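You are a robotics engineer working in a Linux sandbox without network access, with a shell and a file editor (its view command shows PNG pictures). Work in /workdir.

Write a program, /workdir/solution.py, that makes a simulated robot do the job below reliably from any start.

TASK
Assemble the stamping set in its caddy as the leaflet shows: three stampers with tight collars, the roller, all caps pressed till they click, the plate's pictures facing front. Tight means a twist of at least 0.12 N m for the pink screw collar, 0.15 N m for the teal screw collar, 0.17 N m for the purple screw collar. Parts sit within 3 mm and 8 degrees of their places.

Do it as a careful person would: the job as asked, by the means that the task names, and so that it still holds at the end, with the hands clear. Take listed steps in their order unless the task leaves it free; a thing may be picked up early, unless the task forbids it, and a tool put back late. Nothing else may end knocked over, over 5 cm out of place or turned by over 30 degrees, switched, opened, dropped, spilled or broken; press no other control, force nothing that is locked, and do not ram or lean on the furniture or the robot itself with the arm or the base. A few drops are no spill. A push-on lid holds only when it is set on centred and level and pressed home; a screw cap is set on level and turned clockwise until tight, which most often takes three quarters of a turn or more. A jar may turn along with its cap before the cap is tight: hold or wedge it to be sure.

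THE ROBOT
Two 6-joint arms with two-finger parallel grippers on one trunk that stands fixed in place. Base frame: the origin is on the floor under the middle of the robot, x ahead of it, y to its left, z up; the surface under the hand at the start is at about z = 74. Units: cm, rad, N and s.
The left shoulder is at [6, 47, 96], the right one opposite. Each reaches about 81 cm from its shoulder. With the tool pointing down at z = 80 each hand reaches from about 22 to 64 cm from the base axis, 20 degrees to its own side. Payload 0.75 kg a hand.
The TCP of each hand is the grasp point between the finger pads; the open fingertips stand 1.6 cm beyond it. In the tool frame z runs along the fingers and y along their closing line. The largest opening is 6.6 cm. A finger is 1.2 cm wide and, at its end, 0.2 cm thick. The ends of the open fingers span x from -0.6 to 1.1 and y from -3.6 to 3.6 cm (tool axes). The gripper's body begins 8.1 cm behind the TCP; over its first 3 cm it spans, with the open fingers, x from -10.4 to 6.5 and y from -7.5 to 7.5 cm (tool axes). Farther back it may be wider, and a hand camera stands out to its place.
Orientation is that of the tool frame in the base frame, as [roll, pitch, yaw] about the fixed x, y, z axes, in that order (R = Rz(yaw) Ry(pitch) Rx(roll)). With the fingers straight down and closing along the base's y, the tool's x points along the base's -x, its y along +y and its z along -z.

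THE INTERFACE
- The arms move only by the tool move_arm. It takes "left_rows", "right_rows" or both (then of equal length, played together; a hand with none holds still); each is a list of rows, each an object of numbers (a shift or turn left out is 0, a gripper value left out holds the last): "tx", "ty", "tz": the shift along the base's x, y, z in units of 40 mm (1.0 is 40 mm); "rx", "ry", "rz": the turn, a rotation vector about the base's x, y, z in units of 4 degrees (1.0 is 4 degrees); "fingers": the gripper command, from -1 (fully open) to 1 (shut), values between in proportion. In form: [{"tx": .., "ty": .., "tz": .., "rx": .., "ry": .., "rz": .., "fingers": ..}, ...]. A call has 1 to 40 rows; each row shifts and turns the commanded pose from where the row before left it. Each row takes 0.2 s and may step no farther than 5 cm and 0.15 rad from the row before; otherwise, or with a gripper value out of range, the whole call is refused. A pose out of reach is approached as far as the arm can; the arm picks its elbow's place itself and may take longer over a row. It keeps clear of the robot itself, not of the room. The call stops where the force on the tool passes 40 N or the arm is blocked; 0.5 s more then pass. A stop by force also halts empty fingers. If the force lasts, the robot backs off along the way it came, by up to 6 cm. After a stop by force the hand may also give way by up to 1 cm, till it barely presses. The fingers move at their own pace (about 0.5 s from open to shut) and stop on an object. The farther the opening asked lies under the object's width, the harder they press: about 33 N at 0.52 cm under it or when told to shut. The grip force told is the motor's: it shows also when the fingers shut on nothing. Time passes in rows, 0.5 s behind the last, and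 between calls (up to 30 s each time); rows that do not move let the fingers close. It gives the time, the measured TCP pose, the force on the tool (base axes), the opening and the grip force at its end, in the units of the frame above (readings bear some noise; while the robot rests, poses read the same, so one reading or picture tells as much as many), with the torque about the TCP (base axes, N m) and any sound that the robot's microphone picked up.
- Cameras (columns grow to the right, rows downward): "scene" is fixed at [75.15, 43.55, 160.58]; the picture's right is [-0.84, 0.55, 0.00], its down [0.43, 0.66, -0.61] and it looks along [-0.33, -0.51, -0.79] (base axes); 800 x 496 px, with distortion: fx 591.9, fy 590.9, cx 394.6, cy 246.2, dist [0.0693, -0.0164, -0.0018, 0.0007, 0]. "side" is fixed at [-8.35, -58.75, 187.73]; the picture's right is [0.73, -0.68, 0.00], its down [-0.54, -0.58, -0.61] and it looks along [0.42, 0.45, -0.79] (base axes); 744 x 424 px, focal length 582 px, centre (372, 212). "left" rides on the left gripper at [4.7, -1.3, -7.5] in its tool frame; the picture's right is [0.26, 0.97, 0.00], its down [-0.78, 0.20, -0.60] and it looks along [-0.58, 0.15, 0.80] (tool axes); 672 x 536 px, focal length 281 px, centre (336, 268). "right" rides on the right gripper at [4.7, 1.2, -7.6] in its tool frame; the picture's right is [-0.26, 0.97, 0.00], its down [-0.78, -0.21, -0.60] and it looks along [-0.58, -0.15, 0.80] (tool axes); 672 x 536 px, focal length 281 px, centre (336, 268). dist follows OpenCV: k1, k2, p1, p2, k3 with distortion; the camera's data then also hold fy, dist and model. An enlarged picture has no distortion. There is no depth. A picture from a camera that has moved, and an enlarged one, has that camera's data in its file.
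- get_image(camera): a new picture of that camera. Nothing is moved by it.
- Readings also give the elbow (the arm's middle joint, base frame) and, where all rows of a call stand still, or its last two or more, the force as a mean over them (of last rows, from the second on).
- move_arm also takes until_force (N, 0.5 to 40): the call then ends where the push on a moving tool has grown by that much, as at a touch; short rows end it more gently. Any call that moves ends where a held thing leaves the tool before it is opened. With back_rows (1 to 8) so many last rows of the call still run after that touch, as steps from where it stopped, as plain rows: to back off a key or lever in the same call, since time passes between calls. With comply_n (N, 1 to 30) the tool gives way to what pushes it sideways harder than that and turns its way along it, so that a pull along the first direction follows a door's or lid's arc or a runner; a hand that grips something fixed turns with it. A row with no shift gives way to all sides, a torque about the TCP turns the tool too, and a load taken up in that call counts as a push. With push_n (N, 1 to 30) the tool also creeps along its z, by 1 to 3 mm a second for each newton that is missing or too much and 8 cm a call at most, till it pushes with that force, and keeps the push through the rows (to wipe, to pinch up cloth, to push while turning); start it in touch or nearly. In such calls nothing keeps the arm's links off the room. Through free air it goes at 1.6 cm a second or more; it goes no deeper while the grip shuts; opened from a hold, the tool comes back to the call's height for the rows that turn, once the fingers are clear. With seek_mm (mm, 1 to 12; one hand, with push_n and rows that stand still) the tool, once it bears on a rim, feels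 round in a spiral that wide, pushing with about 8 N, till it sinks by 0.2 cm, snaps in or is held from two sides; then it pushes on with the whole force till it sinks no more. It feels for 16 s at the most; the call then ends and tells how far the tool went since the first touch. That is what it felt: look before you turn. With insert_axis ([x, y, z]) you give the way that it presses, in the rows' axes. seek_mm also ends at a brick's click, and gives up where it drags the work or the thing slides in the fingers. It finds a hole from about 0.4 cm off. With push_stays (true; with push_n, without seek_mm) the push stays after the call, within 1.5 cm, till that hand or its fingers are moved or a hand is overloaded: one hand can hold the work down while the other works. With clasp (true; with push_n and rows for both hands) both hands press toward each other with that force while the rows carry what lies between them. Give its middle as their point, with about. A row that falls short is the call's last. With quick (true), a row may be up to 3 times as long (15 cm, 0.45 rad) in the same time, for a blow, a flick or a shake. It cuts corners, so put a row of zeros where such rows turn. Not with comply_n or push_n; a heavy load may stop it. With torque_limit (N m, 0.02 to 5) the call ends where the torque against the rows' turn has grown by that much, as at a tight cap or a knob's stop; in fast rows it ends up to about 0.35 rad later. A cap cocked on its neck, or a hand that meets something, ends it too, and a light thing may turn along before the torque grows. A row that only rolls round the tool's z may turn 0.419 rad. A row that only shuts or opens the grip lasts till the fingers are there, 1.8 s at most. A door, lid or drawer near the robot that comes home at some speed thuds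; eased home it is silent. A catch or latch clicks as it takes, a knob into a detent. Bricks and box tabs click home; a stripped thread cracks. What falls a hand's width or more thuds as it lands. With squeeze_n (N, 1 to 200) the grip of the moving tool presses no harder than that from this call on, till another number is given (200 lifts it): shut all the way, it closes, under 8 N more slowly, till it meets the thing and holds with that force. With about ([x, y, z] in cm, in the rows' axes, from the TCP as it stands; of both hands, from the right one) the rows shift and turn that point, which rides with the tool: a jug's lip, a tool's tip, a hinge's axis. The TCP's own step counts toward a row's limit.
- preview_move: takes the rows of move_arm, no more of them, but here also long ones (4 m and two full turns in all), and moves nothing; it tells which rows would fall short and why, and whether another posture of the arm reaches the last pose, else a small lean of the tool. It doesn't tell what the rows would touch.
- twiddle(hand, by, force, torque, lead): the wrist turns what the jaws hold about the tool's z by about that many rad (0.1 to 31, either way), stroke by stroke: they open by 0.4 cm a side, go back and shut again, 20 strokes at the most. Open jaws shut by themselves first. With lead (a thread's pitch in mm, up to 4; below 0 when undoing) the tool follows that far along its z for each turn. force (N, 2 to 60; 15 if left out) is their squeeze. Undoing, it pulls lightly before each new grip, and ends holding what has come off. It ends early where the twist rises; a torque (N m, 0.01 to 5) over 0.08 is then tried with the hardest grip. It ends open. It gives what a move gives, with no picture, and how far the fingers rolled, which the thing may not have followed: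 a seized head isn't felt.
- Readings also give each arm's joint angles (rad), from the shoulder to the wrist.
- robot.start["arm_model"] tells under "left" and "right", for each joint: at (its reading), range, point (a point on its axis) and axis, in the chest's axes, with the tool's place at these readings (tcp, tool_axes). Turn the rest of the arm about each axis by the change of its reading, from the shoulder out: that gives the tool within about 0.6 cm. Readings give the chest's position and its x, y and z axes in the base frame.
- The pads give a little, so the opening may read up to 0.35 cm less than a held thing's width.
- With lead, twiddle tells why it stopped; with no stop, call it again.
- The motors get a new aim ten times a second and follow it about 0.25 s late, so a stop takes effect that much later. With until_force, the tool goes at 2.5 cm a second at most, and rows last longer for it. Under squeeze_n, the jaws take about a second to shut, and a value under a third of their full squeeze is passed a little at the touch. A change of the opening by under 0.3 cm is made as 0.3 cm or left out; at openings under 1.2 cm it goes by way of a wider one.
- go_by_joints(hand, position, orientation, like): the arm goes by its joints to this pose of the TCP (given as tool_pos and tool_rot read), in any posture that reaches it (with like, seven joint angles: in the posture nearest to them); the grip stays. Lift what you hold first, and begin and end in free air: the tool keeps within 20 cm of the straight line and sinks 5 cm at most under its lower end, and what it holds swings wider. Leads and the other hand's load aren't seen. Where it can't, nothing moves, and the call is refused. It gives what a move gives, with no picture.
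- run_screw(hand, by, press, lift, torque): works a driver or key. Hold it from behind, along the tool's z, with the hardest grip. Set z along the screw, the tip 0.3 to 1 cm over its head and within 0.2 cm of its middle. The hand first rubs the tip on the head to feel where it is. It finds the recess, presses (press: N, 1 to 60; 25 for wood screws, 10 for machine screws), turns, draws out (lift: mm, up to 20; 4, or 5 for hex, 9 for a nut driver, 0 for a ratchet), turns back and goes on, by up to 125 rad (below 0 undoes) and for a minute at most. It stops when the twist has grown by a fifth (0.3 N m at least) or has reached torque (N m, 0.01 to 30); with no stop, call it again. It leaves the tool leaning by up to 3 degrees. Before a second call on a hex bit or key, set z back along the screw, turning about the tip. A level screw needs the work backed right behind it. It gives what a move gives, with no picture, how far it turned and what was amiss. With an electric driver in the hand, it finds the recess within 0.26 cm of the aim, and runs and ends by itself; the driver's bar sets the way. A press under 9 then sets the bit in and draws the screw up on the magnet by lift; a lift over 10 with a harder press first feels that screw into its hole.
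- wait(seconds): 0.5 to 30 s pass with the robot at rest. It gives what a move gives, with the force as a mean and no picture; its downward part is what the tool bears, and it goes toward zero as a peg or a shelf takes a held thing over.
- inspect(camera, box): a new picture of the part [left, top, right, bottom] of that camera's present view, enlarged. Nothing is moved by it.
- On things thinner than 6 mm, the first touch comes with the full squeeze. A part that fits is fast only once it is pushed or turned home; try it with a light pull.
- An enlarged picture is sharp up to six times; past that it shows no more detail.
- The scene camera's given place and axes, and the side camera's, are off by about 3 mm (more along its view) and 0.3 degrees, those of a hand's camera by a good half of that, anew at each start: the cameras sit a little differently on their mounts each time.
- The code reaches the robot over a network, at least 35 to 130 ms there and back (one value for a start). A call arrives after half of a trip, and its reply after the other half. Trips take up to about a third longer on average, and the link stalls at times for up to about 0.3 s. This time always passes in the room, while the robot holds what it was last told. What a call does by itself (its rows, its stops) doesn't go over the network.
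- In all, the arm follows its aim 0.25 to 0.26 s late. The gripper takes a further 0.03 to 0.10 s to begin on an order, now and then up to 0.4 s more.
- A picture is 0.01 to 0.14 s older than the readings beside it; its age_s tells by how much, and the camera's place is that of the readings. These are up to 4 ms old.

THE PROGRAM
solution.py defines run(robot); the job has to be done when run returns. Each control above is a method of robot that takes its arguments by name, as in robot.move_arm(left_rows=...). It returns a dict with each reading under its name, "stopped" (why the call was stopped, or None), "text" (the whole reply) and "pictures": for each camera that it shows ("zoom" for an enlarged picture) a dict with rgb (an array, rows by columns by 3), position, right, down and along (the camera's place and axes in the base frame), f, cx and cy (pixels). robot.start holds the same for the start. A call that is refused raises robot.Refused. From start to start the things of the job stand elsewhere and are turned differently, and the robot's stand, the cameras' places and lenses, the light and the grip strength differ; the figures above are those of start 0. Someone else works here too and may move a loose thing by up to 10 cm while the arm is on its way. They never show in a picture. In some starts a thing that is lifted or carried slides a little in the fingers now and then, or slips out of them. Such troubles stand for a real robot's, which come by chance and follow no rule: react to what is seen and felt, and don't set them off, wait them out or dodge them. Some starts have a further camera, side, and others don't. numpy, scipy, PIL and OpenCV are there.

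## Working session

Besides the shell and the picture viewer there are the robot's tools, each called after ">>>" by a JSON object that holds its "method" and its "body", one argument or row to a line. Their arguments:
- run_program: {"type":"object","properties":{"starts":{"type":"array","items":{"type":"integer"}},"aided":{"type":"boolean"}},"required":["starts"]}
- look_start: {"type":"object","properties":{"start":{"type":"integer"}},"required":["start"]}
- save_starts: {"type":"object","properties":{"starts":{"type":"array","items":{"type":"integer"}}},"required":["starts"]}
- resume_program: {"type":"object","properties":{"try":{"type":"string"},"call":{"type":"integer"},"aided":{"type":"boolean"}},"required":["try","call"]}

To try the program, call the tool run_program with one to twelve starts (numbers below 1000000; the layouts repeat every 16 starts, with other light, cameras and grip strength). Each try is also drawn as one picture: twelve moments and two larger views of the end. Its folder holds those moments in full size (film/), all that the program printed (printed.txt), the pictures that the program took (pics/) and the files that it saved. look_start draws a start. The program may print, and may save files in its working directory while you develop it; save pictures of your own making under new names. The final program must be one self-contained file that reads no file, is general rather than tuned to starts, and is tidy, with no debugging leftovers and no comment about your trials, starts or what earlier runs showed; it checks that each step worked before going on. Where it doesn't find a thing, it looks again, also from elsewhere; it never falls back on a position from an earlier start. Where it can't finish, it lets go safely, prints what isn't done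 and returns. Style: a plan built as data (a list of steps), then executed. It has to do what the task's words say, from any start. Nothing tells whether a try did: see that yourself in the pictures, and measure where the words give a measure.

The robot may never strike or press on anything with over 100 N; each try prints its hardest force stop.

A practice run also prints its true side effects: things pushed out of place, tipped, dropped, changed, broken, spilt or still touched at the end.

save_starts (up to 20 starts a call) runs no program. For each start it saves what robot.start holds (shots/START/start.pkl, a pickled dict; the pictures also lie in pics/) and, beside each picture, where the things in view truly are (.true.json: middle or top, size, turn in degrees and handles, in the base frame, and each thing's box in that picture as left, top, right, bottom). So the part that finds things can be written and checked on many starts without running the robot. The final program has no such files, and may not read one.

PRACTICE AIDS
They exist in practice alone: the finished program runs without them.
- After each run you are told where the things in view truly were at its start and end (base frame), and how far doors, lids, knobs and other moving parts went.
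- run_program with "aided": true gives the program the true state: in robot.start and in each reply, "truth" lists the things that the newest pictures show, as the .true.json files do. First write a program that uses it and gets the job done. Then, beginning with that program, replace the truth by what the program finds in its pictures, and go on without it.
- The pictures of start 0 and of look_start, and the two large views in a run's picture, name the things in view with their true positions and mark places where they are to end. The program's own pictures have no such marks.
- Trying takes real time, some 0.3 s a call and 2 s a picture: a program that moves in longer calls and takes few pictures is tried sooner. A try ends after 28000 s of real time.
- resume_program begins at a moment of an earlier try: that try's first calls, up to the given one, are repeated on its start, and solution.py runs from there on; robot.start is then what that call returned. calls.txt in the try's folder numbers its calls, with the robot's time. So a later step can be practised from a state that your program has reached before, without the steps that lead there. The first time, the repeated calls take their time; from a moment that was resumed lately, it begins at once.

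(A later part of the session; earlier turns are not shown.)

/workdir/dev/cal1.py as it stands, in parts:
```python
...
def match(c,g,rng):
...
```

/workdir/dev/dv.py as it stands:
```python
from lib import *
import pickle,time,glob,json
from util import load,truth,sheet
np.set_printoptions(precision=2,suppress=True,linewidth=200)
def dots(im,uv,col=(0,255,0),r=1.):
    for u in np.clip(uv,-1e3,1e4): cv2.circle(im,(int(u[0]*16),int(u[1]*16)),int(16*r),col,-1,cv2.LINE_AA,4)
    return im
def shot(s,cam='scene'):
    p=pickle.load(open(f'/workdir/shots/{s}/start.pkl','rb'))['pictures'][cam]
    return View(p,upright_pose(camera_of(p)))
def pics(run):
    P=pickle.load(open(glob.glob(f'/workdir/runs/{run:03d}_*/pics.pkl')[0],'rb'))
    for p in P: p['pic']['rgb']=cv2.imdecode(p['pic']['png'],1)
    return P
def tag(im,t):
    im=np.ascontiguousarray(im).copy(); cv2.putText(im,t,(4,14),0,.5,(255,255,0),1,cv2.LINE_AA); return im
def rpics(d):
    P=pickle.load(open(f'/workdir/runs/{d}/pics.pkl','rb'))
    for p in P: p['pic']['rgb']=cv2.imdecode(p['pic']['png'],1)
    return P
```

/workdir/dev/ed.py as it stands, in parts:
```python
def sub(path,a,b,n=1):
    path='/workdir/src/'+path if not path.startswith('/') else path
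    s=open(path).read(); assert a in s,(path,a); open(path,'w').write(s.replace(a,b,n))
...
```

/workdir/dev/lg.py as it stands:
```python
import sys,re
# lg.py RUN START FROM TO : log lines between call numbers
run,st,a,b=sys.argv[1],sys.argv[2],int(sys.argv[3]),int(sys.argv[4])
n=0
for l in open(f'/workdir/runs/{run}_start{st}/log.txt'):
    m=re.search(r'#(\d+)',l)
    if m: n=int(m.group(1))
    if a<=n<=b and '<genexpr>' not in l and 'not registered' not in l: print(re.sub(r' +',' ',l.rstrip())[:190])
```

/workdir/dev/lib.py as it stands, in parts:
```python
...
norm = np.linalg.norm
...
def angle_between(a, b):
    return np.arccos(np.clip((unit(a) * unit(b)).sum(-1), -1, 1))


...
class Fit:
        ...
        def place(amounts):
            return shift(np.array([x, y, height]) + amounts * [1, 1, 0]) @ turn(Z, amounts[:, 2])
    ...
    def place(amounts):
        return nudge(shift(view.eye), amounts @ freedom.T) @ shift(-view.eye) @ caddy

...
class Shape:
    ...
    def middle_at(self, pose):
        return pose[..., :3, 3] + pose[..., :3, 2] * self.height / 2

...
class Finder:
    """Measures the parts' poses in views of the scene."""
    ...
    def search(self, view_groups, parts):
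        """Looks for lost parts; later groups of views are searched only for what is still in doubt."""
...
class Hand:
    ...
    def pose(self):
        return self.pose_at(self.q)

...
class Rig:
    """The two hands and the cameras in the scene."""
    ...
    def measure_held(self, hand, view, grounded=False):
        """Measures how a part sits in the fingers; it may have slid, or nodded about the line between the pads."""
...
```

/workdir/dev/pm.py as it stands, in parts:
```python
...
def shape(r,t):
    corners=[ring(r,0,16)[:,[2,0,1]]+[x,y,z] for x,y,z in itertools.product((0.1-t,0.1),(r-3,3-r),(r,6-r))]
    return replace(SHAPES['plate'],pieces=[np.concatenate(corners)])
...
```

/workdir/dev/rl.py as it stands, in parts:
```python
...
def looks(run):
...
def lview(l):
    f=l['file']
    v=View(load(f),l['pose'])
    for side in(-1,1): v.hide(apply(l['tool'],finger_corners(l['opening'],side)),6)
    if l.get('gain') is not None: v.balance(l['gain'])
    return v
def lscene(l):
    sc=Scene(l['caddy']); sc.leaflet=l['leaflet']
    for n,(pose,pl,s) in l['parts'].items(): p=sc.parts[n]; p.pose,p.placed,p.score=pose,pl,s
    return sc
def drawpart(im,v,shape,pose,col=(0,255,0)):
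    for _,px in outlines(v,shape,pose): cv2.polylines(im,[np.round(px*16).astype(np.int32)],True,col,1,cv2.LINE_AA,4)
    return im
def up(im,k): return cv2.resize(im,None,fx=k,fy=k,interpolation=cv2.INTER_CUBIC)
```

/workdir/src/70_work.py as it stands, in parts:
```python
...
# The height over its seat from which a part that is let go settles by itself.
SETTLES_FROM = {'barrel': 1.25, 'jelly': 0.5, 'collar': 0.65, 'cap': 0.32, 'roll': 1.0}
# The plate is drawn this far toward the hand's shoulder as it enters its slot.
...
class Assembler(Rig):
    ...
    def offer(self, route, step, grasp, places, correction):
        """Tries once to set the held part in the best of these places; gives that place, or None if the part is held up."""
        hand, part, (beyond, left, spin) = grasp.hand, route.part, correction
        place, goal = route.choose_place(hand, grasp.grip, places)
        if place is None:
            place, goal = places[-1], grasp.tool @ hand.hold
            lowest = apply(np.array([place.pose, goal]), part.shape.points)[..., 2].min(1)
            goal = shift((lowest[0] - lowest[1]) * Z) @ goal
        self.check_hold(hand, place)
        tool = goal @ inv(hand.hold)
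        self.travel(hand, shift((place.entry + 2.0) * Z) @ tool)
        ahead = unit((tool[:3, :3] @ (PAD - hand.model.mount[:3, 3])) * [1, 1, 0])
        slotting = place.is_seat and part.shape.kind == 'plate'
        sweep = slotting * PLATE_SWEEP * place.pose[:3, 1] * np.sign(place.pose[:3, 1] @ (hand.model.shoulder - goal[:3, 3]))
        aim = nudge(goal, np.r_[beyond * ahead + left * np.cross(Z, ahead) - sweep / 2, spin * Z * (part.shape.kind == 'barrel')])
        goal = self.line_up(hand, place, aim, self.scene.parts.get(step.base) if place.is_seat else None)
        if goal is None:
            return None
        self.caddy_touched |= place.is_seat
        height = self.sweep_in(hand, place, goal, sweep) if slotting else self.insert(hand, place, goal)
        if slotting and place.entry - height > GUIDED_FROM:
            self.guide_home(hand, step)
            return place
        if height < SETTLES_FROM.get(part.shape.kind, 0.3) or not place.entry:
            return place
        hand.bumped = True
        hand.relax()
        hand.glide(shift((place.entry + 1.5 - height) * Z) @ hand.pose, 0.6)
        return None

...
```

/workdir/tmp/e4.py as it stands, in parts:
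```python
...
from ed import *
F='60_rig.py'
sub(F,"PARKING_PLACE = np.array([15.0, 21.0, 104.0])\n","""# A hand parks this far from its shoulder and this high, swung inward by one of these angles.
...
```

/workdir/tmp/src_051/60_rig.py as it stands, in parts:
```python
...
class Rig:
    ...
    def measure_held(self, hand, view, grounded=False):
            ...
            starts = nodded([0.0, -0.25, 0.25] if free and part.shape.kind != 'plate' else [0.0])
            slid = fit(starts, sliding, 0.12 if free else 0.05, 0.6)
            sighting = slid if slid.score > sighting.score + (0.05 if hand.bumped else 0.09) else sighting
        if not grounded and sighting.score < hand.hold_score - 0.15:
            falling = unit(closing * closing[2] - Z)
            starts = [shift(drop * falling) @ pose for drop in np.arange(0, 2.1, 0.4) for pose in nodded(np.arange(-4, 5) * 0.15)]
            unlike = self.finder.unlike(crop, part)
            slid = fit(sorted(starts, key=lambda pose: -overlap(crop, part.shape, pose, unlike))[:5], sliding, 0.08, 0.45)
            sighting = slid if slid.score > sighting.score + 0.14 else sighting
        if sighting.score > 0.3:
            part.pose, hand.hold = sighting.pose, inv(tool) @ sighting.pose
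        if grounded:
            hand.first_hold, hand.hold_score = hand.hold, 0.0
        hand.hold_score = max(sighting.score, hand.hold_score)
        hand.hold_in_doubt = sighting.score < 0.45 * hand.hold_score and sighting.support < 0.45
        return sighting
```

```bash
cd /workdir/dev; python lg.py 052 160 350 425 | cut -c1-190; echo; python lg.py 052 172 1320 1368 | cut -c1-170; echo;  python lg.py 052 163 95 125 | cut -c1-170;  python lg.py 052 163 165 190 | cut -c1-170; python lg.py 052 164 185 215 | cut -c1-170
```

```text
 #350 locate s0.81 [37.38 32.21 74.98] err [0.17 0.14 0.08] tilt 98/99
 land 2 [-0.13 -0.13 0.06] trim [ 4. 3. -10. -1. 1. 3.]
 #358 held s0.71 sup0.66 w1.46 foot [1.87 0.06 2.34] err [ 0.2 0.03 -0.04] tilt 96/99
 #360 held s0.73 sup0.65 w1.46 foot [1.87 0.06 2.34] err [ 0.15 0.05 -0.03] tilt 97/99
 place seat left tilt 51 az -98 camz -0.8 q [-0.44 0.87 1.24 -1.07 1. 1.84]
 #365 held s0.53 sup0.70 w1.46 foot [0.98 0.05 3.06] err [-0.05 -0.55 0.18] tilt 33/2
 #365 stray pink barrel s0.79 sup0.66 moved [ 0. -0.04 0.06] err [ 0.04 -0.08 0.06] tilt 1/0 dyaw -1
 #372 held s0.54 sup0.53 w1.44 foot [0.94 0.07 3.05] err [ 0.04 -0.44 -0.13] tilt 0/36
 #372 stray pink barrel s0.62 sup0.78 moved [ 0.01 -0.02 0.01] err [ 0.05 -0.06 0.01] tilt 1/0 dyaw -1
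 #372 insert from [0.01 0.05 1.32] [-0.5 0. -0.1] true [-0.03 0.49 1.45]
 #373 INS pink jelly seat 0.65 F [-9. 7. 6.] | 40 d34,7
 #376 held s0.57 sup0.51 w1.44 foot [0.95 0.09 3.05] err [-0.01 -0.44 -0.13] tilt 1/36
 place seat left tilt 17 az 26 camz -0.3 q [-0.8 0.96 0.82 0.28 1.25 -1.39]
 #381 held s0.57 sup0.68 w1.44 foot [0.46 0.1 3.19] slide 0.4 err [ 0.48 0.36 -0.21] tilt 19/36
 #381 stray pink barrel s0.62 sup0.59 moved [-0.01 -0. -0.01] err [ 0. -0.01 -0.01] tilt 1/0 dyaw -0
 #390 held s0.36 sup0.69 w1.44 foot [0.52 0.11 3.34] slide 0.5 err [ 0.34 0.24 -0.53] tilt 2/55
 #390 stray pink barrel s0.32 sup0.38 moved [ 0. -0.01 0. ] err [ 0.04 -0.01 0. ] tilt 0/0 dyaw -0
 #390 insert from [-0.03 -0.03 1.03] [-1.2 1.1 0. ] true [-0.35 -0.24 1.55]
 #391 INS pink jelly seat 0.68 F [ 5. -4. 1.] | 43 d-3,-18
 #394 held s0.46 sup0.61 w1.44 foot [-0.34 0.09 3.32] slide 0.7 err [ 0.64 0.44 -0.5 ] tilt 22/54
 place seat left tilt 22 az -109 camz 0.4 q [-0.56 0.94 0.87 -0.41 1.23 -1.62]
 #399 held s0.48 sup0.55 w1.44 foot [-0.9 0.1 3.07] slide 0.7 err [ 0.22 0.69 -0.82] tilt 16/76
 place rest [37.17 30.99 75.16] up [ 0.16 0.98 -0.14] v100.0 left tilt 60 az -101 camz -0.9 q [ 0.11 0.73 2.06 -1.13 1.14 2.79]
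 #405 held s0.40 sup0.42 w1.44 foot [0.09 0.15 3.3 ] slide 0.8 err [ 0.17 -0.57 0.14] tilt 81/10
 #407 move_arm STOP stopped in row 5 (left hand): the force on the tool passed its limit a [([3.7, 1.9, 2.2], array([-0.17, 0.86, 0. , 1.96, 1.18, 1.45, -2.79]))]
 #410 held s0.29 sup0.71 w1.44 foot [0.09 0.15 3.3 ] slide 0.8 err [ 0.11 -0.47 0.33] tilt 99/28
 place NONE
 #415 held s0.53 sup0.59 w1.44 foot [-0.28 0.23 3.09] slide 0.9 err [ 0. 0.12 -0.58] tilt 12/95
 #419 move_arm STOP stopped in row 7 (left hand): the force on the tool passed its limit a [([3.3, 0.6, 2.9], array([-0.1 , 0.66, 0. , 2.09, 1.15, 1.12, 0.41]))]
 TROUBLE #420 stopped in row 7 (left hand): the force on the tool passed its limit at 41 N (the readings are from after the stop); the commanded pose is now the measured one
 #422 MOVED pink jelly [38.3, 31.5, 77.7] 108 -> [38.0, 31.4, 74.9] 99

 #1324 held s0.88 sup1.00 w3.50 foot [ 1.49 -0.02 3.27] err [ 0.22 -0.09 0.06] tilt 1/0
 #1326 held s0.91 sup1.00 w3.50 foot [ 1.51 -0.01 3.26] err [ 0.14 -0.08 0.03] tilt 1/0
 place seat right tilt 23 az 88 camz -0.4 q [ 0.55 0.76 1.19 0.37 1.02 -1.16]
 #1331 held s0.42 sup0.97 w3.50 foot [1.48 0.01 3.29] err [ 0.07 -0. 0.1 ] tilt 1/2
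 #1331 stray handle s0.82 sup0.82 moved [0.01 0.02 0.01] err [0.15 0.11 0.01] tilt 1/0
 #1336 held s0.41 sup0.89 w3.50 foot [1.48 0.02 3.29] err [0.04 0.06 0.07] tilt 0/1
 #1336 stray handle s0.80 sup0.96 moved [0.01 0.01 0. ] err [0.17 0.1 0. ] tilt 1/0
 #1336 insert from [ 0.01 -0.04 6.17] [-0.2 -0.2 -0.1] true [-0.04 -0.09 6.1 ]
 #1344 INS roll seat 0.15 F [1. 2. 7.] | -15 d9,-3 | -5 d5,3 | 9 d6,6 | 3 d-2,5 | 6 d5,8 | -3 d-3,9 | -13 d-3,1 | 25 d1,12
 #1349 measure_seated roll s0.57 sup0.88 moved [0. 0.06 0.02] err [0.14 0.08 0.02] tilt 1/0
 => truth [51.5, -12.3, 83.5] tilt 0 yaw 97.0 off seat [-0.14 0.01 -0. ]
STEP 20 put end cap #1349 t2114
 grasp right tilt 23 az 90 camz -0.4 q [ 0.39 0.77 1.45 0.46 0.84 -1.48] h1.3 rise 1.5 1 0.3s
 #1355 locate s0.95 [ 52.28 -21.63 75.54] err [0.15 0. 0.14] tilt 0/0
 grasp right tilt 23 az 87 camz -0.4 q [ 0.39 0.77 1.46 0.47 0.81 -1.45] h1.1 rise 1.8 1 0.4s
 #1359 locate s0.95 [ 52.26 -21.67 75.59] err [ 0.14 -0.04 0.19] tilt 1/0
 TROUBLE #1364 the fingers are 0.0 cm apart and do not hold the part

 #95 held s0.77 sup0.66 w4.06 foot [3.62 0.06 4.07] err [ 0.02 -0. 0.1 ] tilt 0/1 dyaw -0
 place seat left tilt 44 az -62 camz -0.7 q [-0.86 1.13 0.7 -0.3 0.51 0.35]
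 #100 held s0.84 sup0.78 w4.06 foot [3.62 0.06 4.07] err [-0.01 0. 0.11] tilt 0/1 dyaw -0
 #107 held s0.79 sup0.72 w4.06 foot [3.62 0.05 4.06] err [0.03 0.03 0.18] tilt 0/1 dyaw -0
 #107 insert from [0. 0.05 2.08] [0.2 0.1 0.1] true [-0.02 0.01 1.9 ]
 #110 INS purple barrel seat 0.50 F [-14. 16. 6.] | 14 d5,-8 | 38 d22,-29 | 60 d14,-24
 #115 measure_seated purple barrel s0.72 sup0.70 moved [0.14 0.01 0.54] err [ 0.12 -0.14 0.11] tilt 9/10 dyaw 2
 #123 inspect True [45.3 -9.4 94.01]
 #123 measure_seated purple barrel s0.79 sup0.79 moved [-0.09 0.16 0.43] err [ 0.03 -0.02 -0.02] tilt 12/10 dyaw 3
 TROUBLE #123 the purple barrel does not sit right
 #165 held s0.74 sup0.63 w3.25 foot [2.6 0.07 4.53] err [ 0.07 -0.11 0.05] tilt 1/2 dyaw 0
 #174 held s0.72 sup0.62 w3.25 foot [2.62 0.07 4.51] err [ 0.12 -0.03 0.04] tilt 0/1 dyaw 0
 #174 insert from [0.01 0.07 2.24] [ 0.3 -0.2 -0.3] true [-0.12 0.09 2.2 ]
 #176 INS teal barrel seat 1.25 F [-9. 10. 7.] | 17 d8,-10 | 100 d31,-43
 #181 measure_seated teal barrel s0.83 sup0.90 moved [ 0.13 -0.09 0.54] err [ 0.07 -0.1 0.01] tilt 9/10 dyaw 2
 #189 inspect True [43.55 -3.04 92.62]
 #189 measure_seated teal barrel s0.78 sup0.81 moved [ 0.08 -0.09 0.35] err [ 0.1 -0.05 -0.17] tilt 8/10 dyaw 6
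 TROUBLE #189 the teal barrel does not sit right
 #189 held s0.74 sup0.62 w4.01 foot [ 3.11 -0.05 4.21] err [ 0.04 -0.02 0.13] tilt 1/1 dyaw -1
 #198 held s0.78 sup0.67 w4.01 foot [ 3.1 -0.06 4.21] err [ 0.03 -0.03 0.13] tilt 0/1 dyaw -0
 #198 insert from [ 0.03 -0.04 2.03] [-0. 0.1 0. ] true [ 0.01 -0. 1.9 ]
 #201 INS purple barrel seat 0.43 F [ 2. -1. 6.] | 18 d5,-10 | 43 d15,-30 | 53 d18,-28
 #206 measure_seated purple barrel s0.74 sup0.74 moved [-0.03 0.02 0.52] err [ 0. -0.08 0.08] tilt 10/10 dyaw -2
 #214 inspect True [44.36 -4.69 93.32]
 #214 measure_seated purple barrel s0.81 sup0.85 moved [-0.08 0.1 0.43] err [-0.02 -0. -0.01] tilt 11/10 dyaw -0
 TROUBLE #214 the purple barrel does not sit right
```

```bash
cd /workdir/dev; cat > hj.py <<'EOF'
import glob,re,sys,numpy as np
# jumps of the hold estimate: were they right?
for f in sorted(glob.glob('/workdir/runs/0[45]*/log.txt')):
    if f.split('/')[3]<'039': continue
    prev=None; part=None; ins=False
    for l in open(f):
        m=re.match(r'STEP \d+ put (.*) #',l)
        if m: part=m.group(1); prev=None
        if 'locate' in l: prev=None; ins=False
        if 'INS' in l or 'STOP' in l: ins=True
        m=re.search(r'#(\d+) held s([\d.-]+) sup([\d.]+) w([\d.]+) foot \[(.*?)\].*err \[(.*?)\] tilt (\d+)/(\d+)',l)
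        if m:
            foot=np.array(m.group(5).split(),float); err=np.array(m.group(6).split(),float); e=abs(int(m.group(7))-int(m.group(8)))
            if prev and np.linalg.norm(foot-prev[0])>.55 and part!='plate':
                print(f.split('/')[3],m.group(1),part,'bumped' if ins else '','s',prev[2],'->',m.group(2),'jump %.1f'%np.linalg.norm(foot-prev[0]),'err %.2f -> %.2f'%(prev[1],np.linalg.norm(err)),'tilt %s/%s'%(m.group(7),m.group(8)))
            prev=(foot,np.linalg.norm(err),m.group(2))
EOF
python hj.py
```

```text
040_start80 102 teal barrel bumped s 0.51 -> 0.70 jump 1.1 err 0.55 -> 0.22 tilt 15/3
040_start82 195 teal barrel bumped s 0.67 -> 0.65 jump 0.7 err 0.17 -> 0.22 tilt 8/12
040_start89 243 pink barrel bumped s 0.83 -> 0.89 jump 0.6 err 0.25 -> 0.25 tilt 6/6
040_start91 541 pink barrel bumped s 0.61 -> 0.60 jump 0.7 err 0.12 -> 0.16 tilt 9/9
041_start131 170 teal barrel bumped s 0.74 -> 0.82 jump 0.7 err 0.10 -> 0.10 tilt 8/7
041_start132 246 teal barrel bumped s 0.73 -> 0.69 jump 1.2 err 0.16 -> 0.84 tilt 11/2
041_start132 255 teal barrel bumped s 0.69 -> 0.73 jump 1.2 err 0.84 -> 0.14 tilt 12/9
041_start91 242 purple barrel bumped s 0.82 -> 0.82 jump 0.7 err 0.16 -> 0.16 tilt 7/8
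048_start144 81 teal barrel  s 0.45 -> 0.64 jump 0.8 err 1.12 -> 0.48 tilt 4/1
048_start152 101 purple barrel bumped s 0.76 -> 0.80 jump 0.6 err 0.19 -> 0.18 tilt 6/6
052_start160 81 teal barrel  s 0.62 -> 0.72 jump 0.7 err 0.91 -> 0.24 tilt 1/1
052_start160 157 purple barrel bumped s 0.77 -> 0.79 jump 0.6 err 0.10 -> 0.17 tilt 6/6
052_start160 365 pink jelly  s 0.73 -> 0.53 jump 1.1 err 0.16 -> 0.58 tilt 33/2
052_start160 394 pink jelly bumped s 0.36 -> 0.46 jump 0.9 err 0.67 -> 0.92 tilt 22/54
052_start160 399 pink jelly bumped s 0.46 -> 0.48 jump 0.6 err 0.92 -> 1.09 tilt 16/76
052_start160 405 pink jelly bumped s 0.48 -> 0.40 jump 1.0 err 1.09 -> 0.61 tilt 81/10
```

```bash
cd /workdir/dev; cat > mh.py <<'EOF'
from rl import *
import sys,types
run,n=sys.argv[1].split(':'); L=looks(run); l=min(L,key=lambda l:abs(l['n']-int(n))); v=lview(l); sc=lscene(l); p=sc.parts[l['held']]
R=Rig.__new__(Rig); R.scene=sc; R.finder=Finder(sc)
h=types.SimpleNamespace(part=p,pose=l['tool'],hold=l['hold'],hold_score=float(sys.argv[2]),bumped=False,first_hold=l['hold'])
p.pose=h.pose@h.hold; p0=p.pose.copy()
f=R.finder.refine
def g(*a,**k):
    r=f(*a,**k); print('s%.2f sup%.2f'%(r.score,r.support),'tilt %.0f'%np.degrees(angle_between(r.pose[:3,2],p0[:3,2])),p.shape.middle_at(r.pose)-p.shape.middle_at(p0)); return r
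R.finder.refine=g
R.measure_held(h,v)
crop=v.crop(p.shape.middle_at(p0),4,40); im=np.ascontiguousarray(crop.rgb)
ims=[im,drawpart(im.copy(),crop,p.shape,p0),drawpart(im.copy(),crop,p.shape,p.pose,(255,0,0))]
cv2.imwrite('/workdir/tmp/a.png',up(np.hstack(ims),2)[...,::-1])
EOF
python mh.py 052_start160:365 0.73
```

```text
s0.39 sup0.57 tilt 0 [-0.04  0.   -0.  ]
s0.43 sup0.63 tilt 0 [-0.06  0.06  0.03]
s0.44 sup0.57 tilt 31 [-0.01 -0.22 -0.13]
s0.53 sup0.70 tilt 33 [-0.06 -0.42  0.04]
s0.32 sup0.48 tilt 25 [-0.01 -0.28  0.07]
s0.40 sup0.57 tilt 34 [-0.04 -0.26 -0.57]
s0.44 sup0.58 tilt 26 [-0.02 -0.35 -0.16]
```

View /workdir/tmp/a.png

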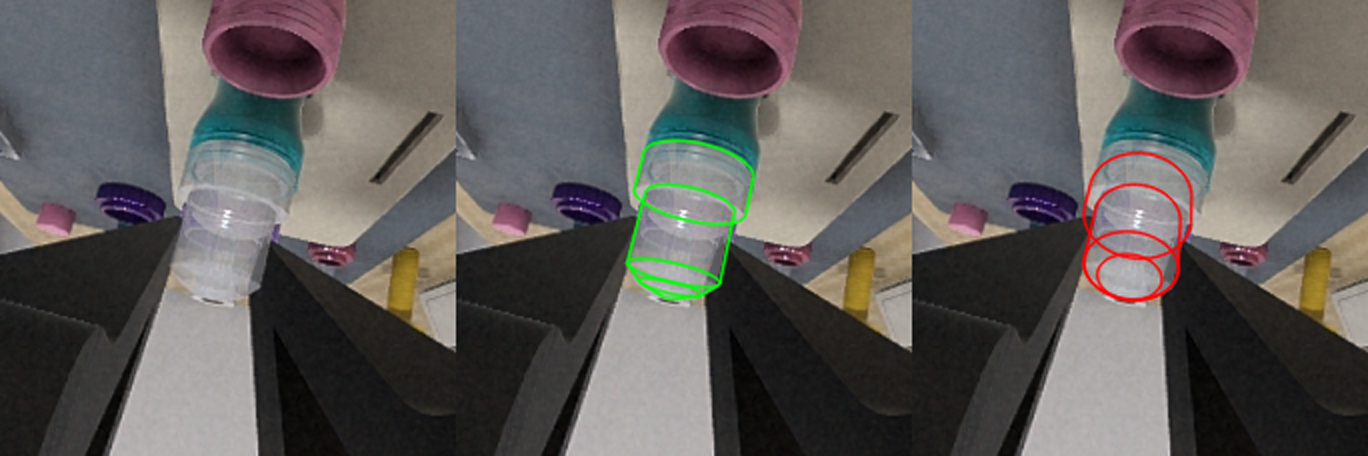

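```bash
cd /workdir/dev; cat > e1.py <<'EOF'
from ed import *
sub('60_rig.py','''            sighting = slid if slid.score > sighting.score + 0.14 else sighting
''','''            deceptive = part.shape.colour == 'pale' and not hand.bumped
            sighting = slid if slid.score > sighting.score + (0.25 if deceptive else 0.14) else sighting
''')
sub('70_work.py','''        if height < SETTLES_FROM.get(part.shape.kind, 0.3) or not place.entry:
''','''        if not slotting and (height < SETTLES_FROM.get(part.shape.kind, 0.3) or not place.entry):
''')
sub('70_work.py',"'cap': 0.32, 'roll': 1.0}","'cap': 0.32, 'roll': 1.0, 'plate': 0.6}")
EOF
python e1.py; cd ..; python build.py; cd dev; python lg.py 052 172 1364 1425 | cut -c1-170; grep -h -A14 "STEP 20 put" ../runs/0{48,52}_*/log.txt | grep -E "grasp|held" | awk '/grasp/{g=$0;n=0} /held/{if(n++==0){split(g,a," "); print a[4],a[6],a[8],a[length(a)-4],"|",$0}}' | cut -c1-150; grep -n "PAD\b" ../src/10_geometry.py ../src/20_arm.py ../src/45_scene.py | head -5
```

```text
 TROUBLE #1364 the fingers are 0.0 cm apart and do not hold the part
 #1385 survey 1s caddy [53.93 -2.43 77.2 ] leaflet [70.6 1.55]
STEP 20 put end cap #1385 t2148
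 grasp right tilt 22 az 151 camz -0.4 q [ 0.27 0.94 1.1 0.24 1.41 -2.44] h1.3 rise 1.5 1 0.5s
 #1391 locate s0.96 [ 52.71 -29.91 75.52] err [ 0.18 -0.08 0.12] tilt 0/0
 grasp right tilt 23 az 153 camz -0.4 q [ 0.27 0.96 1.07 0.23 1.43 -2.46] h1.1 rise 1.8 1 1.0s
 #1395 locate s0.97 [ 52.72 -29.93 75.55] err [ 0.19 -0.1 0.15] tilt 0/0
 #1399 down [0.19 0.15 0.18] [ 0.27 0.96 1.06 0.24 1.44 -2.46] F [-13.2 -3.6 2.3]
 #1401 held s0.96 sup0.96 w2.92 foot [0.76 0.01 2.08] err [ 0.21 -0.08 0.06] tilt 1/0
 #1403 held s0.97 sup1.00 w2.92 foot [ 0.75 -0. 2.09] err [ 0.19 -0.05 0.06] tilt 1/0
 place seat right tilt 22 az -14 camz -0.4 q [ 0.78 0.71 1.13 -0.4 1.12 1.16]
 #1408 held s0.92 sup0.96 w2.92 foot [0.78 0.01 2.12] err [ 0.12 -0.01 0.03] tilt 1/1
 #1408 stray handle s0.34 sup0.43 moved [ 0. 0.01 -0. ] err [ 0.09 0.01 -0. ] tilt 0/0
 #1417 held s0.98 sup1.00 w2.92 foot [0.78 0. 2.14] err [ 0.08 -0. 0.07] tilt 0/1
 #1417 stray handle s0.43 sup0.56 moved [-0. 0. -0.] err [ 0.12 0.02 -0. ] tilt 0/0
 #1417 insert from [0.04 0. 1.07] [ 0.1 -0. -0.1] true [-0.04 0.01 1. ]
 #1418 INS end cap seat -0.03 F [3. 4. 5.] | 7 d9,-1
 #1423 measure_seated end cap s0.96 sup0.97 moved [ 0. -0.02 -0.02] err [ 0.14 -0.03 0.08] tilt 0/0
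 => truth [51.5, -12.3, 86.7] tilt 0 yaw 97.0 off seat [-0.14 0.01 -0.1 ]
STEP 21 press end cap #1423 t2210
22 135 -0.4 h1.1 |   #1258 held s0.94 sup0.94 w2.71 foot [0.82 0.01 2.04]   err [ 0.03  0.05 -0.03] tilt 2/2
23 137 -0.4 h1.1 |   #1204 held s0.98 sup1.00 w2.71 foot [0.84 0.04 1.96]   err [ 0.11 -0.07  0.1 ] tilt 1/1
23 154 -0.4 h1.1 |   #1440 held s0.98 sup1.00 w2.90 foot [0.76 0.05 1.92]   err [ 0.09 -0.    0.12] tilt 0/0
23 75 -0.4 h1.1 |   #1217 held s0.93 sup1.00 w2.88 foot [0.88 0.06 1.7 ]   err [-0.05 -0.04  0.19] tilt 1/1
7 136 -0.1 h1.1 |   #1384 held s0.95 sup1.00 w2.69 foot [ 0.56 -0.04  1.79]   err [-0.03  0.    0.05] tilt 1/1
23 102 -0.4 h1.1 |   #1213 held s0.77 sup0.91 w2.85 foot [ 0.82 -0.01  1.72]   err [ 0.05 -0.02  0.17] tilt 1/0
15 77 -0.3 h1.1 |   #1165 held s0.94 sup1.00 w2.88 foot [0.67 0.02 1.76]   err [ 0.14 -0.03  0.19] tilt 1/1
15 137 -0.3 h1.1 |   #1364 held s0.90 sup1.00 w2.70 foot [0.79 0.01 1.61]   err [-0.03  0.05 -0.04] tilt 1/1
23 106 -0.4 h1.1 |   #1240 held s0.78 sup0.88 w2.91 foot [ 0.82 -0.05  1.87]   err [ 0.1   0.15 -0.08] tilt 3/3
15 133 -0.3 h1.1 |   #1241 held s0.81 sup0.96 w2.88 foot [0.77 0.02 1.81]   err [ 0.15 -0.09  0.17] tilt 0/1
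22 91 -0.4 h1.1 |   #1270 held s0.90 sup1.00 w2.71 foot [0.72 0.07 1.73]   err [-0.16  0.16  0.09] tilt 2/2
23 91 -0.4 h1.1 |   #1197 held s0.85 sup0.98 w2.70 foot [0.91 0.   1.78]   err [0.11 0.07 0.12] tilt 1/1
23 91 -0.4 h1.1 |   #1185 held s0.84 sup0.96 w2.72 foot [0.91 0.03 1.8 ]   err [ 0.12 -0.04  0.09] tilt 0/0
15 133 -0.3 h1.1 |   #1282 held s0.84 sup1.00 w2.70 foot [ 0.7  -0.01  1.71]   err [0.09 0.05 0.03] tilt 1/0
23 61 -0.4 h1.1 |   #1423 held s0.93 sup0.96 w2.88 foot [0.89 0.03 1.81]   err [0.07 0.1  0.11] tilt 1/0
7 123 -0.1 h1.1 |   #1448 held s0.69 sup0.80 w2.86 foot [0.59 0.01 1.63]   err [-0.12  0.07 -0.01] tilt 0/1
23 107 -0.4 h1.1 |   #1409 held s0.77 sup1.00 w2.77 foot [1.14 0.04 1.86]   err [-0.04 -0.07  0.15] tilt 1/1
22 136 -0.4 h1.3 |   #1236 held s0.97 sup1.00 w2.70 foot [ 1.   -0.01  2.19]   err [-0.01 -0.09  0.04] tilt 0/0
23 92 -0.4 h1.1 |   #1370 held s0.89 sup1.00 w2.70 foot [0.84 0.02 2.18]   err [ 0.16  0.08 -0.02] tilt 3/2
23 153 -0.4 h1.1 |   #1401 held s0.96 sup0.96 w2.92 foot [0.76 0.01 2.08]   err [ 0.21 -0.08  0.06] tilt 1/0
22 150 -0.4 h1.1 |   #1271 held s0.97 sup1.00 w2.72 foot [1.13 0.03 1.68]   err [ 0.02 -0.05  0.15] tilt 1/0
15 -18 -0.3 h1.1 |   #1283 held s0.92 sup0.92 w2.71 foot [0.75 0.04 1.86]   err [0.21 0.02 0.13] tilt 1/1
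23 99 -0.4 h1.1 |   #1165 held s0.98 sup1.00 w2.90 foot [0.76 0.02 1.69]   err [0.07 0.04 0.11] tilt 1/1
```

```bash
cd /workdir; cat src/55_planner.py
```

```text
# ---------------------------------------------------------------- choosing grasps

SPINS, LEANS = rad(np.arange(0, 360, 15)), rad(np.arange(-150, 151, 7.5))
MOST_TILT, MOST_SKEW, FINGER_ROOM, REGRASP_COST = rad(62), rad(12), 1.7, 7.0
FAR_AWAY, DRAG_HEIGHT = 70.0, 0.3
# A shoulder that is turned farther than this, or an elbow that is bent less, moves the hand in jerks.
SUPPLE_SHOULDER, SUPPLE_ELBOW = 1.1, 0.85
JOINT_COMFORT = np.array([0.2, 0.2, 0.3, 0.8, 0.3, 0.4])


def opening_for(grip):
    return min(grip.width + FINGER_ROOM + 8 * abs(grip.skew), FULL_OPENING)


def lookout(tool, rise):
    """A pose this much higher than the tool's, from which its camera still sees what lay between the fingers."""
    return shift(rise * (1 + 0.5 * tool[..., 2, 2:3]) * Z) @ tool @ shift(-0.5 * rise * Z)


def squeeze_cost(room, least, ample, weight):
    return np.where(room < least, np.inf, weight * ramp(room, ample, least) ** 2)


def station_cost(scene, hand, tools, opening, rise, stack, carried=None, strained=False):
    """How bad it is to bring the tool straight down, from this high, to each of these poses.

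    The parts of the stack are the ones worked on; the fingers may come close to them.
    Strained, the arm goes right up to its joints' limits and the camera's housing may graze the caddy.
    """
    tilts = np.arccos(np.clip(-tools[:, 2, 2], -1, 1))
    costs = np.where(tilts > MOST_TILT, np.inf, 0.6 * (tilts / MOST_TILT) ** 2 + 4 * np.abs(tools[:, 2, 1]))
    outline, worst = gripper_points(opening), np.zeros(len(tools))
    give = 0.7 * strained * (outline[:, 0] > 6)
    for station in (tools, shift(0.4 * rise * Z) @ tools, shift(rise * Z) @ tools, lookout(tools, rise + 2)):
        alive = np.flatnonzero(np.isfinite(costs + worst))
        q = hand.model.solve(station[alive])
        cost = squeeze_cost((np.minimum(q - JOINT_LOW, JOINT_HIGH - q) + 0.032 * strained) / JOINT_COMFORT, 0, 1, 2.5).sum(1)
        reached = np.isfinite(cost)
        points = apply(station[alive[reached]], outline)
        cost[reached] += squeeze_cost((scene.over_ground(points, stack) + give).min(1), 0.1, 0.45 + 0.7 * strained, 3)
        cost[reached] += squeeze_cost(scene.to_obstacles(points, [carried, *stack], 1.6).min(1), 0.25, 1.6, 5)
        worst[alive] = np.maximum(worst[alive], cost)
    return costs + worst


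def grasps_on(shape):
    """Tool poses in a part's frame, by grip, spin and lean, and what speaks against each.

    The plate is held flat between the pads, with its larger part on the camera's side.
    """
    poses, costs = [], []
    for grip in shape.grips:
        tools = shift(grip.height * Z + grip.aside * Y) @ tool_frame(SPINS[:, None], LEANS) @ shift(-PAD - grip.short * Z)
        fits = shape_distance(shape, np.eye(4), apply(tools, finger_points(grip.width + 0.2))).min(-1) > 0
        if shape.kind == 'plate':
            fits &= (np.abs(tools[..., 0, 1]) > 0.99) & (tools[..., 1, 0] * grip.aside < 0)
        poses.append(tools)
        costs.append(np.where(fits, grip.cost, np.inf))
    return np.array(poses), np.array(costs)


@dataclass(eq=False)
class Place:
    """Where a part may be put: its pose, how deep it sinks in there, on what, and the cost still to come."""
    pose: np.ndarray
    entry: float = 0.0
    stack: tuple = ()
    value: float = 0.0
    is_seat: bool = False


@dataclass
class Grasp:
    hand: Hand
    tool: np.ndarray
    grip: Grip
    rise: float
    strained: bool = False


class Route:
    """Chooses the hand and the grasp that take a part to its seat, by way of rests on the board if need be."""

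    def __init__(self, scene, hands, part, seats):
        self.scene, self.hands, self.part, self.places = scene, hands, part, list(seats)
        self.grasps, self.dislikes = grasps_on(part.shape)
        self.onward = np.min([self.fold(self.table(seat)) + seat.value for seat in seats], 0)

    def rise(self, place, grip):
        """How far the hand has to come up to clear the part, or for the part to come clear."""
        top = apply(place.pose, self.part.shape.points)[:, 2].max()
        return max(top - apply(place.pose, grip.height * Z[None])[0, 2] + 1.6, place.entry + 0.6)

    def cost(self, hand, place, tools, grip):
        """How bad these poses are. At a seat the camera should see well; of the plate, only the blue back shows well."""
        there = Part(self.part.name, self.part.shape, place.pose)

        def station(poses):
            return station_cost(self.scene, hand, poses, opening_for(grip), self.rise(place, grip),
                                (there, *place.stack), self.part)

        costs = station(tools)
        if place.is_seat and self.part.shape.kind == 'plate':
            costs += 5 * ((inv(place.pose) @ tools @ hand.model.mount)[:, 0, 3] < 0)
            costs += 5 * ramp(hand.model.solve(tools)[:, 2], SUPPLE_ELBOW, SUPPLE_ELBOW - 0.25)
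        elif place.is_seat:
            sight = unit(tools[:, :3, :3] @ (hand.model.mount[:3, 3] - PAD))
            costs += np.minimum(((np.arcsin(sight[:, 2]) - rad(38)) / rad(25)) ** 2, 2.5)
            costs += ramp(tools[:, 2, 0], 0, 0.5) + 1.5 * ramp(tools[:, 2, 2], -0.75, -0.45)
            if self.part.shape.kind in ('collar', 'cap'):
                costs += 12 * ramp(hand.model.solve(tools)[:, 2], SUPPLE_ELBOW, SUPPLE_ELBOW - 0.25)
            if self.part.shape.kind == 'collar':
                for angle, most in ((-45, 3), (-80, 1)):
                    costs += np.minimum(station(place.pose @ turn(Z, rad(angle)) @ inv(place.pose) @ tools), most)
        return costs

    def table(self, place):
        """The cost of every hand and grasp for the part in this place."""
        costs = np.full((len(self.hands), *self.dislikes.shape), np.inf)
        for (h, hand), (g, grip) in itertools.product(enumerate(self.hands), enumerate(self.part.shape.grips)):
            usable = np.isfinite(self.dislikes[g])
            costs[h, g][usable] = self.cost(hand, place, place.pose @ self.grasps[g][usable], grip)
        return costs

    def fold(self, costs):
        """The costs if the part may be put down with any spin that leaves it the same."""
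        period = max(1, round(self.part.shape.symmetry / SPINS[1]))
        return np.tile(costs.reshape(*costs.shape[:2], -1, period, len(LEANS)).min(2), (len(SPINS) // period, 1))

    def free_spots(self):
        """A few spots on the board with the most room round them."""
        grid = np.array(list(itertools.product(np.arange(-17, 7, 1.5), np.arange(-28, 29, 2.0), [BOARD_TOP])))
        spots = apply(self.scene.board, grid)
        room = np.min([self.scene.to_obstacles(spots + Z, [self.part], 7.0), -self.scene.inset(CADDY_BOX, spots),
                       self.scene.inset(BOARD_BOX, spots) + 1], 0)
        chosen = []
        for index in np.argsort(-room):
            if room[index] > self.part.shape.radius + 1 and all(norm(spots[index] - spot) > 9 for spot in chosen):
                chosen.append(spots[index])
        return chosen[:5]

    def add_rests(self, tilts):
        """Brings rests on the board into play, each valued by the cheapest way on from there."""
        shape, rests = self.part.shape, []
        for spot, tilt in itertools.product(self.free_spots(), tilts):
            for yaw in rad(np.arange(0, 360, 30)) if tilt else [0.0]:
                pose = shape.resting(spot, rad(tilt), yaw)
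                points = apply(pose, shape.points)
                if min(self.scene.to_obstacles(points, [self.part]).min(), -self.scene.inset(CADDY_BOX, points).max(),
                       self.scene.inset(BOARD_BOX, points).min() + 0.5) > 0.8:
                    rests.append(Place(pose))
        tables = [self.table(rest) for rest in rests]
        for _ in range(3):
            for rest, table in zip(rests, tables):
                rest.value = (table + self.dislikes + self.onward).min() + REGRASP_COST * (1 if rest.pose[2, 2] > 0.9 else 1.3)
                self.onward = np.minimum(self.onward, self.fold(table) + rest.value)
        self.places += [rest for rest in rests if np.isfinite(rest.value)]

    def choose_grasp(self):
        """The best grasp for the part as it lies; a hand that is at work likes to stay as it is."""
        place, shape = self.origin(), self.part.shape
        taking = self.table(place) + self.dislikes
        for h, hand in enumerate(self.hands):
            if not hand.parked and norm(hand.pose[:3, 3] - self.part.middle) < 15:
                turned = norm(twist_to(hand.pose, place.pose @ self.grasps)[..., 3:], axis=-1)
                taking[h] += np.minimum(2 * turned, 1.0) - 1.0
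        if (taking + self.onward).min() > REGRASP_COST + 3 and all(place.is_seat for place in self.places):
            self.add_rests([tilt for tilt in shape.rests[:2] if tilt == 0 or place.pose[2, 2] < 0.7])
        totals = taking + self.onward
        if not np.isfinite(totals.min()):
            return self.strained_grasp(place)
        h, g, s, k = np.unravel_index(totals.argmin(), totals.shape)
        return Grasp(self.hands[h], place.pose @ self.grasps[g, s, k], shape.grips[g], self.rise(place, shape.grips[g]))

    def strained_grasp(self, place):
        """A grasp at the very limit of reach. It may come askew to the part, good enough to fetch it nearer."""
        shape = self.part.shape
        frames = tool_frame(*np.meshgrid(rad(np.arange(0, 360, 5)), rad(np.arange(-60, 61, 2)), rad(np.arange(-40, 41, 8))))
        skews = np.arcsin(np.clip(frames[..., :3, 1] @ place.pose[:3, 2], -1, 1))
        frames, skews = frames[np.abs(skews) < rad(45)], skews[np.abs(skews) < rad(45)]
        stack = (Part(self.part.name, shape, place.pose), *place.stack)
        for short in (0.2, 0.5, 0.8, 1.1):
            options = []
            for hand, grip in itertools.product(self.hands, shape.grips if shape.kind != 'plate' else []):
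                heights, rise = grip.height + (shape.height / 2 - grip.height) * np.abs(skews) / rad(100), self.rise(place, grip)
                tools = shift(apply(place.pose, heights[:, None] * Z) + 0.3 * Z) @ frames @ shift(-PAD - short * Z)
                costs = station_cost(self.scene, hand, tools, FULL_OPENING, rise, stack, self.part, True) + (skews / MOST_SKEW) ** 2
                best = costs.argmin()
                options.append((costs[best], Grasp(hand, tools[best], replace(grip, height=heights[best], skew=skews[best]), rise, True)))
            cost, grasp = min(options, key=lambda option: option[0], default=(np.inf, None))
            if np.isfinite(cost):
                return grasp
        raise Trouble(f'no grasp takes the {self.part.name} to its place')

    def choose_drag(self, grasp):
        """The level move that brings a far part nearest to the hand's shoulder by a free way, and its pose then; or None."""
        part, hand, pad = self.part, grasp.hand, apply(grasp.tool, PAD[None])[0]
        if not grasp.strained or norm(pad - hand.model.shoulder) < FAR_AWAY:
            return None
        squared = shift(pad) @ turn(unit(np.cross(grasp.tool[:3, 1], part.pose[:3, 2])), grasp.grip.skew) @ shift(-pad) @ part.pose
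        twists = np.array(list(itertools.product(range(-8, 9), range(-8, 9), [0], [0], [0], (0, -0.2, 0.2, -0.4, 0.4))))
        gains = norm(pad - hand.model.shoulder) - norm(pad + twists[:, :3] - hand.model.shoulder, axis=1)
        merits = gains - 0.1 * norm(twists[:, :3], axis=1) ** 1.5 - np.abs(twists[:, 5])
        for twist in twists[np.argsort(-merits)[:np.sum(merits > 0.3)]]:
            moves = nudge(shift(pad), np.linspace(0, 1, 9)[:, None] * twist) @ shift(DRAG_HEIGHT * Z - pad)
            points = apply(moves @ squared, part.shape.points)
            room = np.minimum(self.scene.over_ground(points), self.scene.to_obstacles(points, [part])).min(1)
            if room.min() > min(room[0], DRAG_HEIGHT) - 0.1 and np.isfinite(
                    station_cost(self.scene, hand, moves[2:] @ grasp.tool, FULL_OPENING, 0.5, (), part, True)).all():
                return moves[-1], shift(-DRAG_HEIGHT * Z) @ moves[-1] @ squared
        return None

    def origin(self):
        """The part's present place; it may stand in a holder or sit askew in its seat."""
        seat = self.places[0]
        if self.part.shape.alike(seat.pose, self.part.pose):
            return Place(self.part.pose, seat.entry, seat.stack, value=100.0)
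        return Place(self.part.pose, 2.0 if self.scene.to_holders(self.part.pose[:3, 3]) < 0.5 else 0.0, value=100.0)

    def choose_place(self, hand, grip, places):
        """The best of these places for the part as it is held, and the pose that it is to have there."""
        shape, best = self.part.shape, (np.inf, None, None)
        for place in sorted(places, key=lambda place: place.value):
            if place.value < best[0]:
                keyed = shape.symmetry and (place.entry or shape.kind == 'plate')
                spins = turn(Z, np.arange(0, 2 * np.pi - 0.01, shape.symmetry if keyed else rad(7.5)))
                costs = self.cost(hand, place, place.pose @ spins @ inv(hand.hold), grip) + place.value
                if costs.min() < best[0]:
                    best = (costs.min(), place, place.pose @ spins[costs.argmin()])
        return best[1:]


def work_poses(scene, hand, spot, point, opening, stack):
    """Tool poses, by tilt and azimuth, that put a point of the tool on a spot, and their costs."""
    azimuths = heading(spot - hand.model.shoulder) + rad(np.arange(-90, 91, 7.5))
    tools = shift(spot) @ tool_frame(azimuths, rad(np.arange(10, 41, 6))[:, None]) @ shift(-point)
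    costs = station_cost(scene, hand, tools.reshape(-1, 4, 4), opening, 2.5, stack)
    return tools, costs.reshape(tools.shape[:2])


def choose_stroke(scene, hands, spot, opening, stack):
    """The hand, its first pose and the angle for clockwise strokes about the vertical through a spot."""
    options = []
    for hand in hands:
        tools, costs = work_poses(scene, hand, spot, PAD, opening, stack)
        for steps in (4, 6, 8, 10, 12, 14):
            worst = np.lib.stride_tricks.sliding_window_view(costs, steps + 1, axis=1).max(-1)
            tilt, last = np.unravel_index(worst.argmin(), worst.shape)
            options.append((worst.min() + 30 / steps, hand, tools[tilt, last + steps], steps * rad(7.5)))
    cost, *choice = min(options, key=lambda option: option[0])
    if not np.isfinite(cost):
        raise Trouble('no hand has room to turn the collar')
    return choice


def choose_press(scene, hands, spot, stack, point=FINGERTIP, facing=0.0):
    """The hand and its pose for pressing a spot with the shut fingers; facing weighs the wish to come from the front."""
    options = []
    for hand in hands:
        tools, costs = work_poses(scene, hand, spot + 0.6 * Z, point, 0.0, stack)
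        costs += facing * heading(tools[..., :3, 2]) ** 2
        options.append((costs.min(), hand, shift(-0.6 * Z) @ tools[np.unravel_index(costs.argmin(), costs.shape)]))
    cost, *choice = min(options, key=lambda option: option[0])
    if not np.isfinite(cost):
        raise Trouble('no hand has room to press')
    return choice
```

```bash
cd /workdir/runs; for f in 0*/log.txt; do awk -v f=${f%/*} '/^STEP/{s=$3" "$4" "$5} /left the tool|left the/{print f, s, $1}' $f; done | sort -u -k1,1 -k3,4 | head -40; echo; for f in 0{39,40,41,48,52}*/log.txt; do grep -h "TROUBLE" $f; done | sed -E 's/.*#[0-9]+ //; s/(pink|teal|purple) //; s/[0-9.]+/N/g' | cut -c1-70 | sort | uniq -c | sort -rn
```

```text
016_start1  #315
024_start40 put teal barrel #1343
027_start52 put pink collar #797
027_start57 put purple barrel #463
029_start50 put teal barrel #115
040_start91 put pink barrel #310
040_start92 put teal barrel #84
041_start134 put teal barrel #194
048_start151 put purple barrel #79
048_start155 put purple barrel #263

     14 no grasp takes the plate to its place
     11 the jelly is not where it was
      9 the cap does not sit right
      7 the plate is not where it was
      7 the barrel does not sit right
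      7 no grasp takes the barrel to its place
      6 the fingers are N cm apart and do not hold the part
      6 the barrel is not where it was
      5 stopped in row N (left hand): the held thing left the tool; the comman
      4 the plate does not go in
      4 stopped in row N (right hand): the force on the tool passed its limit 
      2 the plate does not go home
      2 the barrel does not go in
      1 the roll has slid in the fingers
      1 the collar does not show in its place
      1 the cap does not show in its place
      1 the barrel does not show in its place
      1 stopped in row N (left hand): the force on the tool passed its limit a
```

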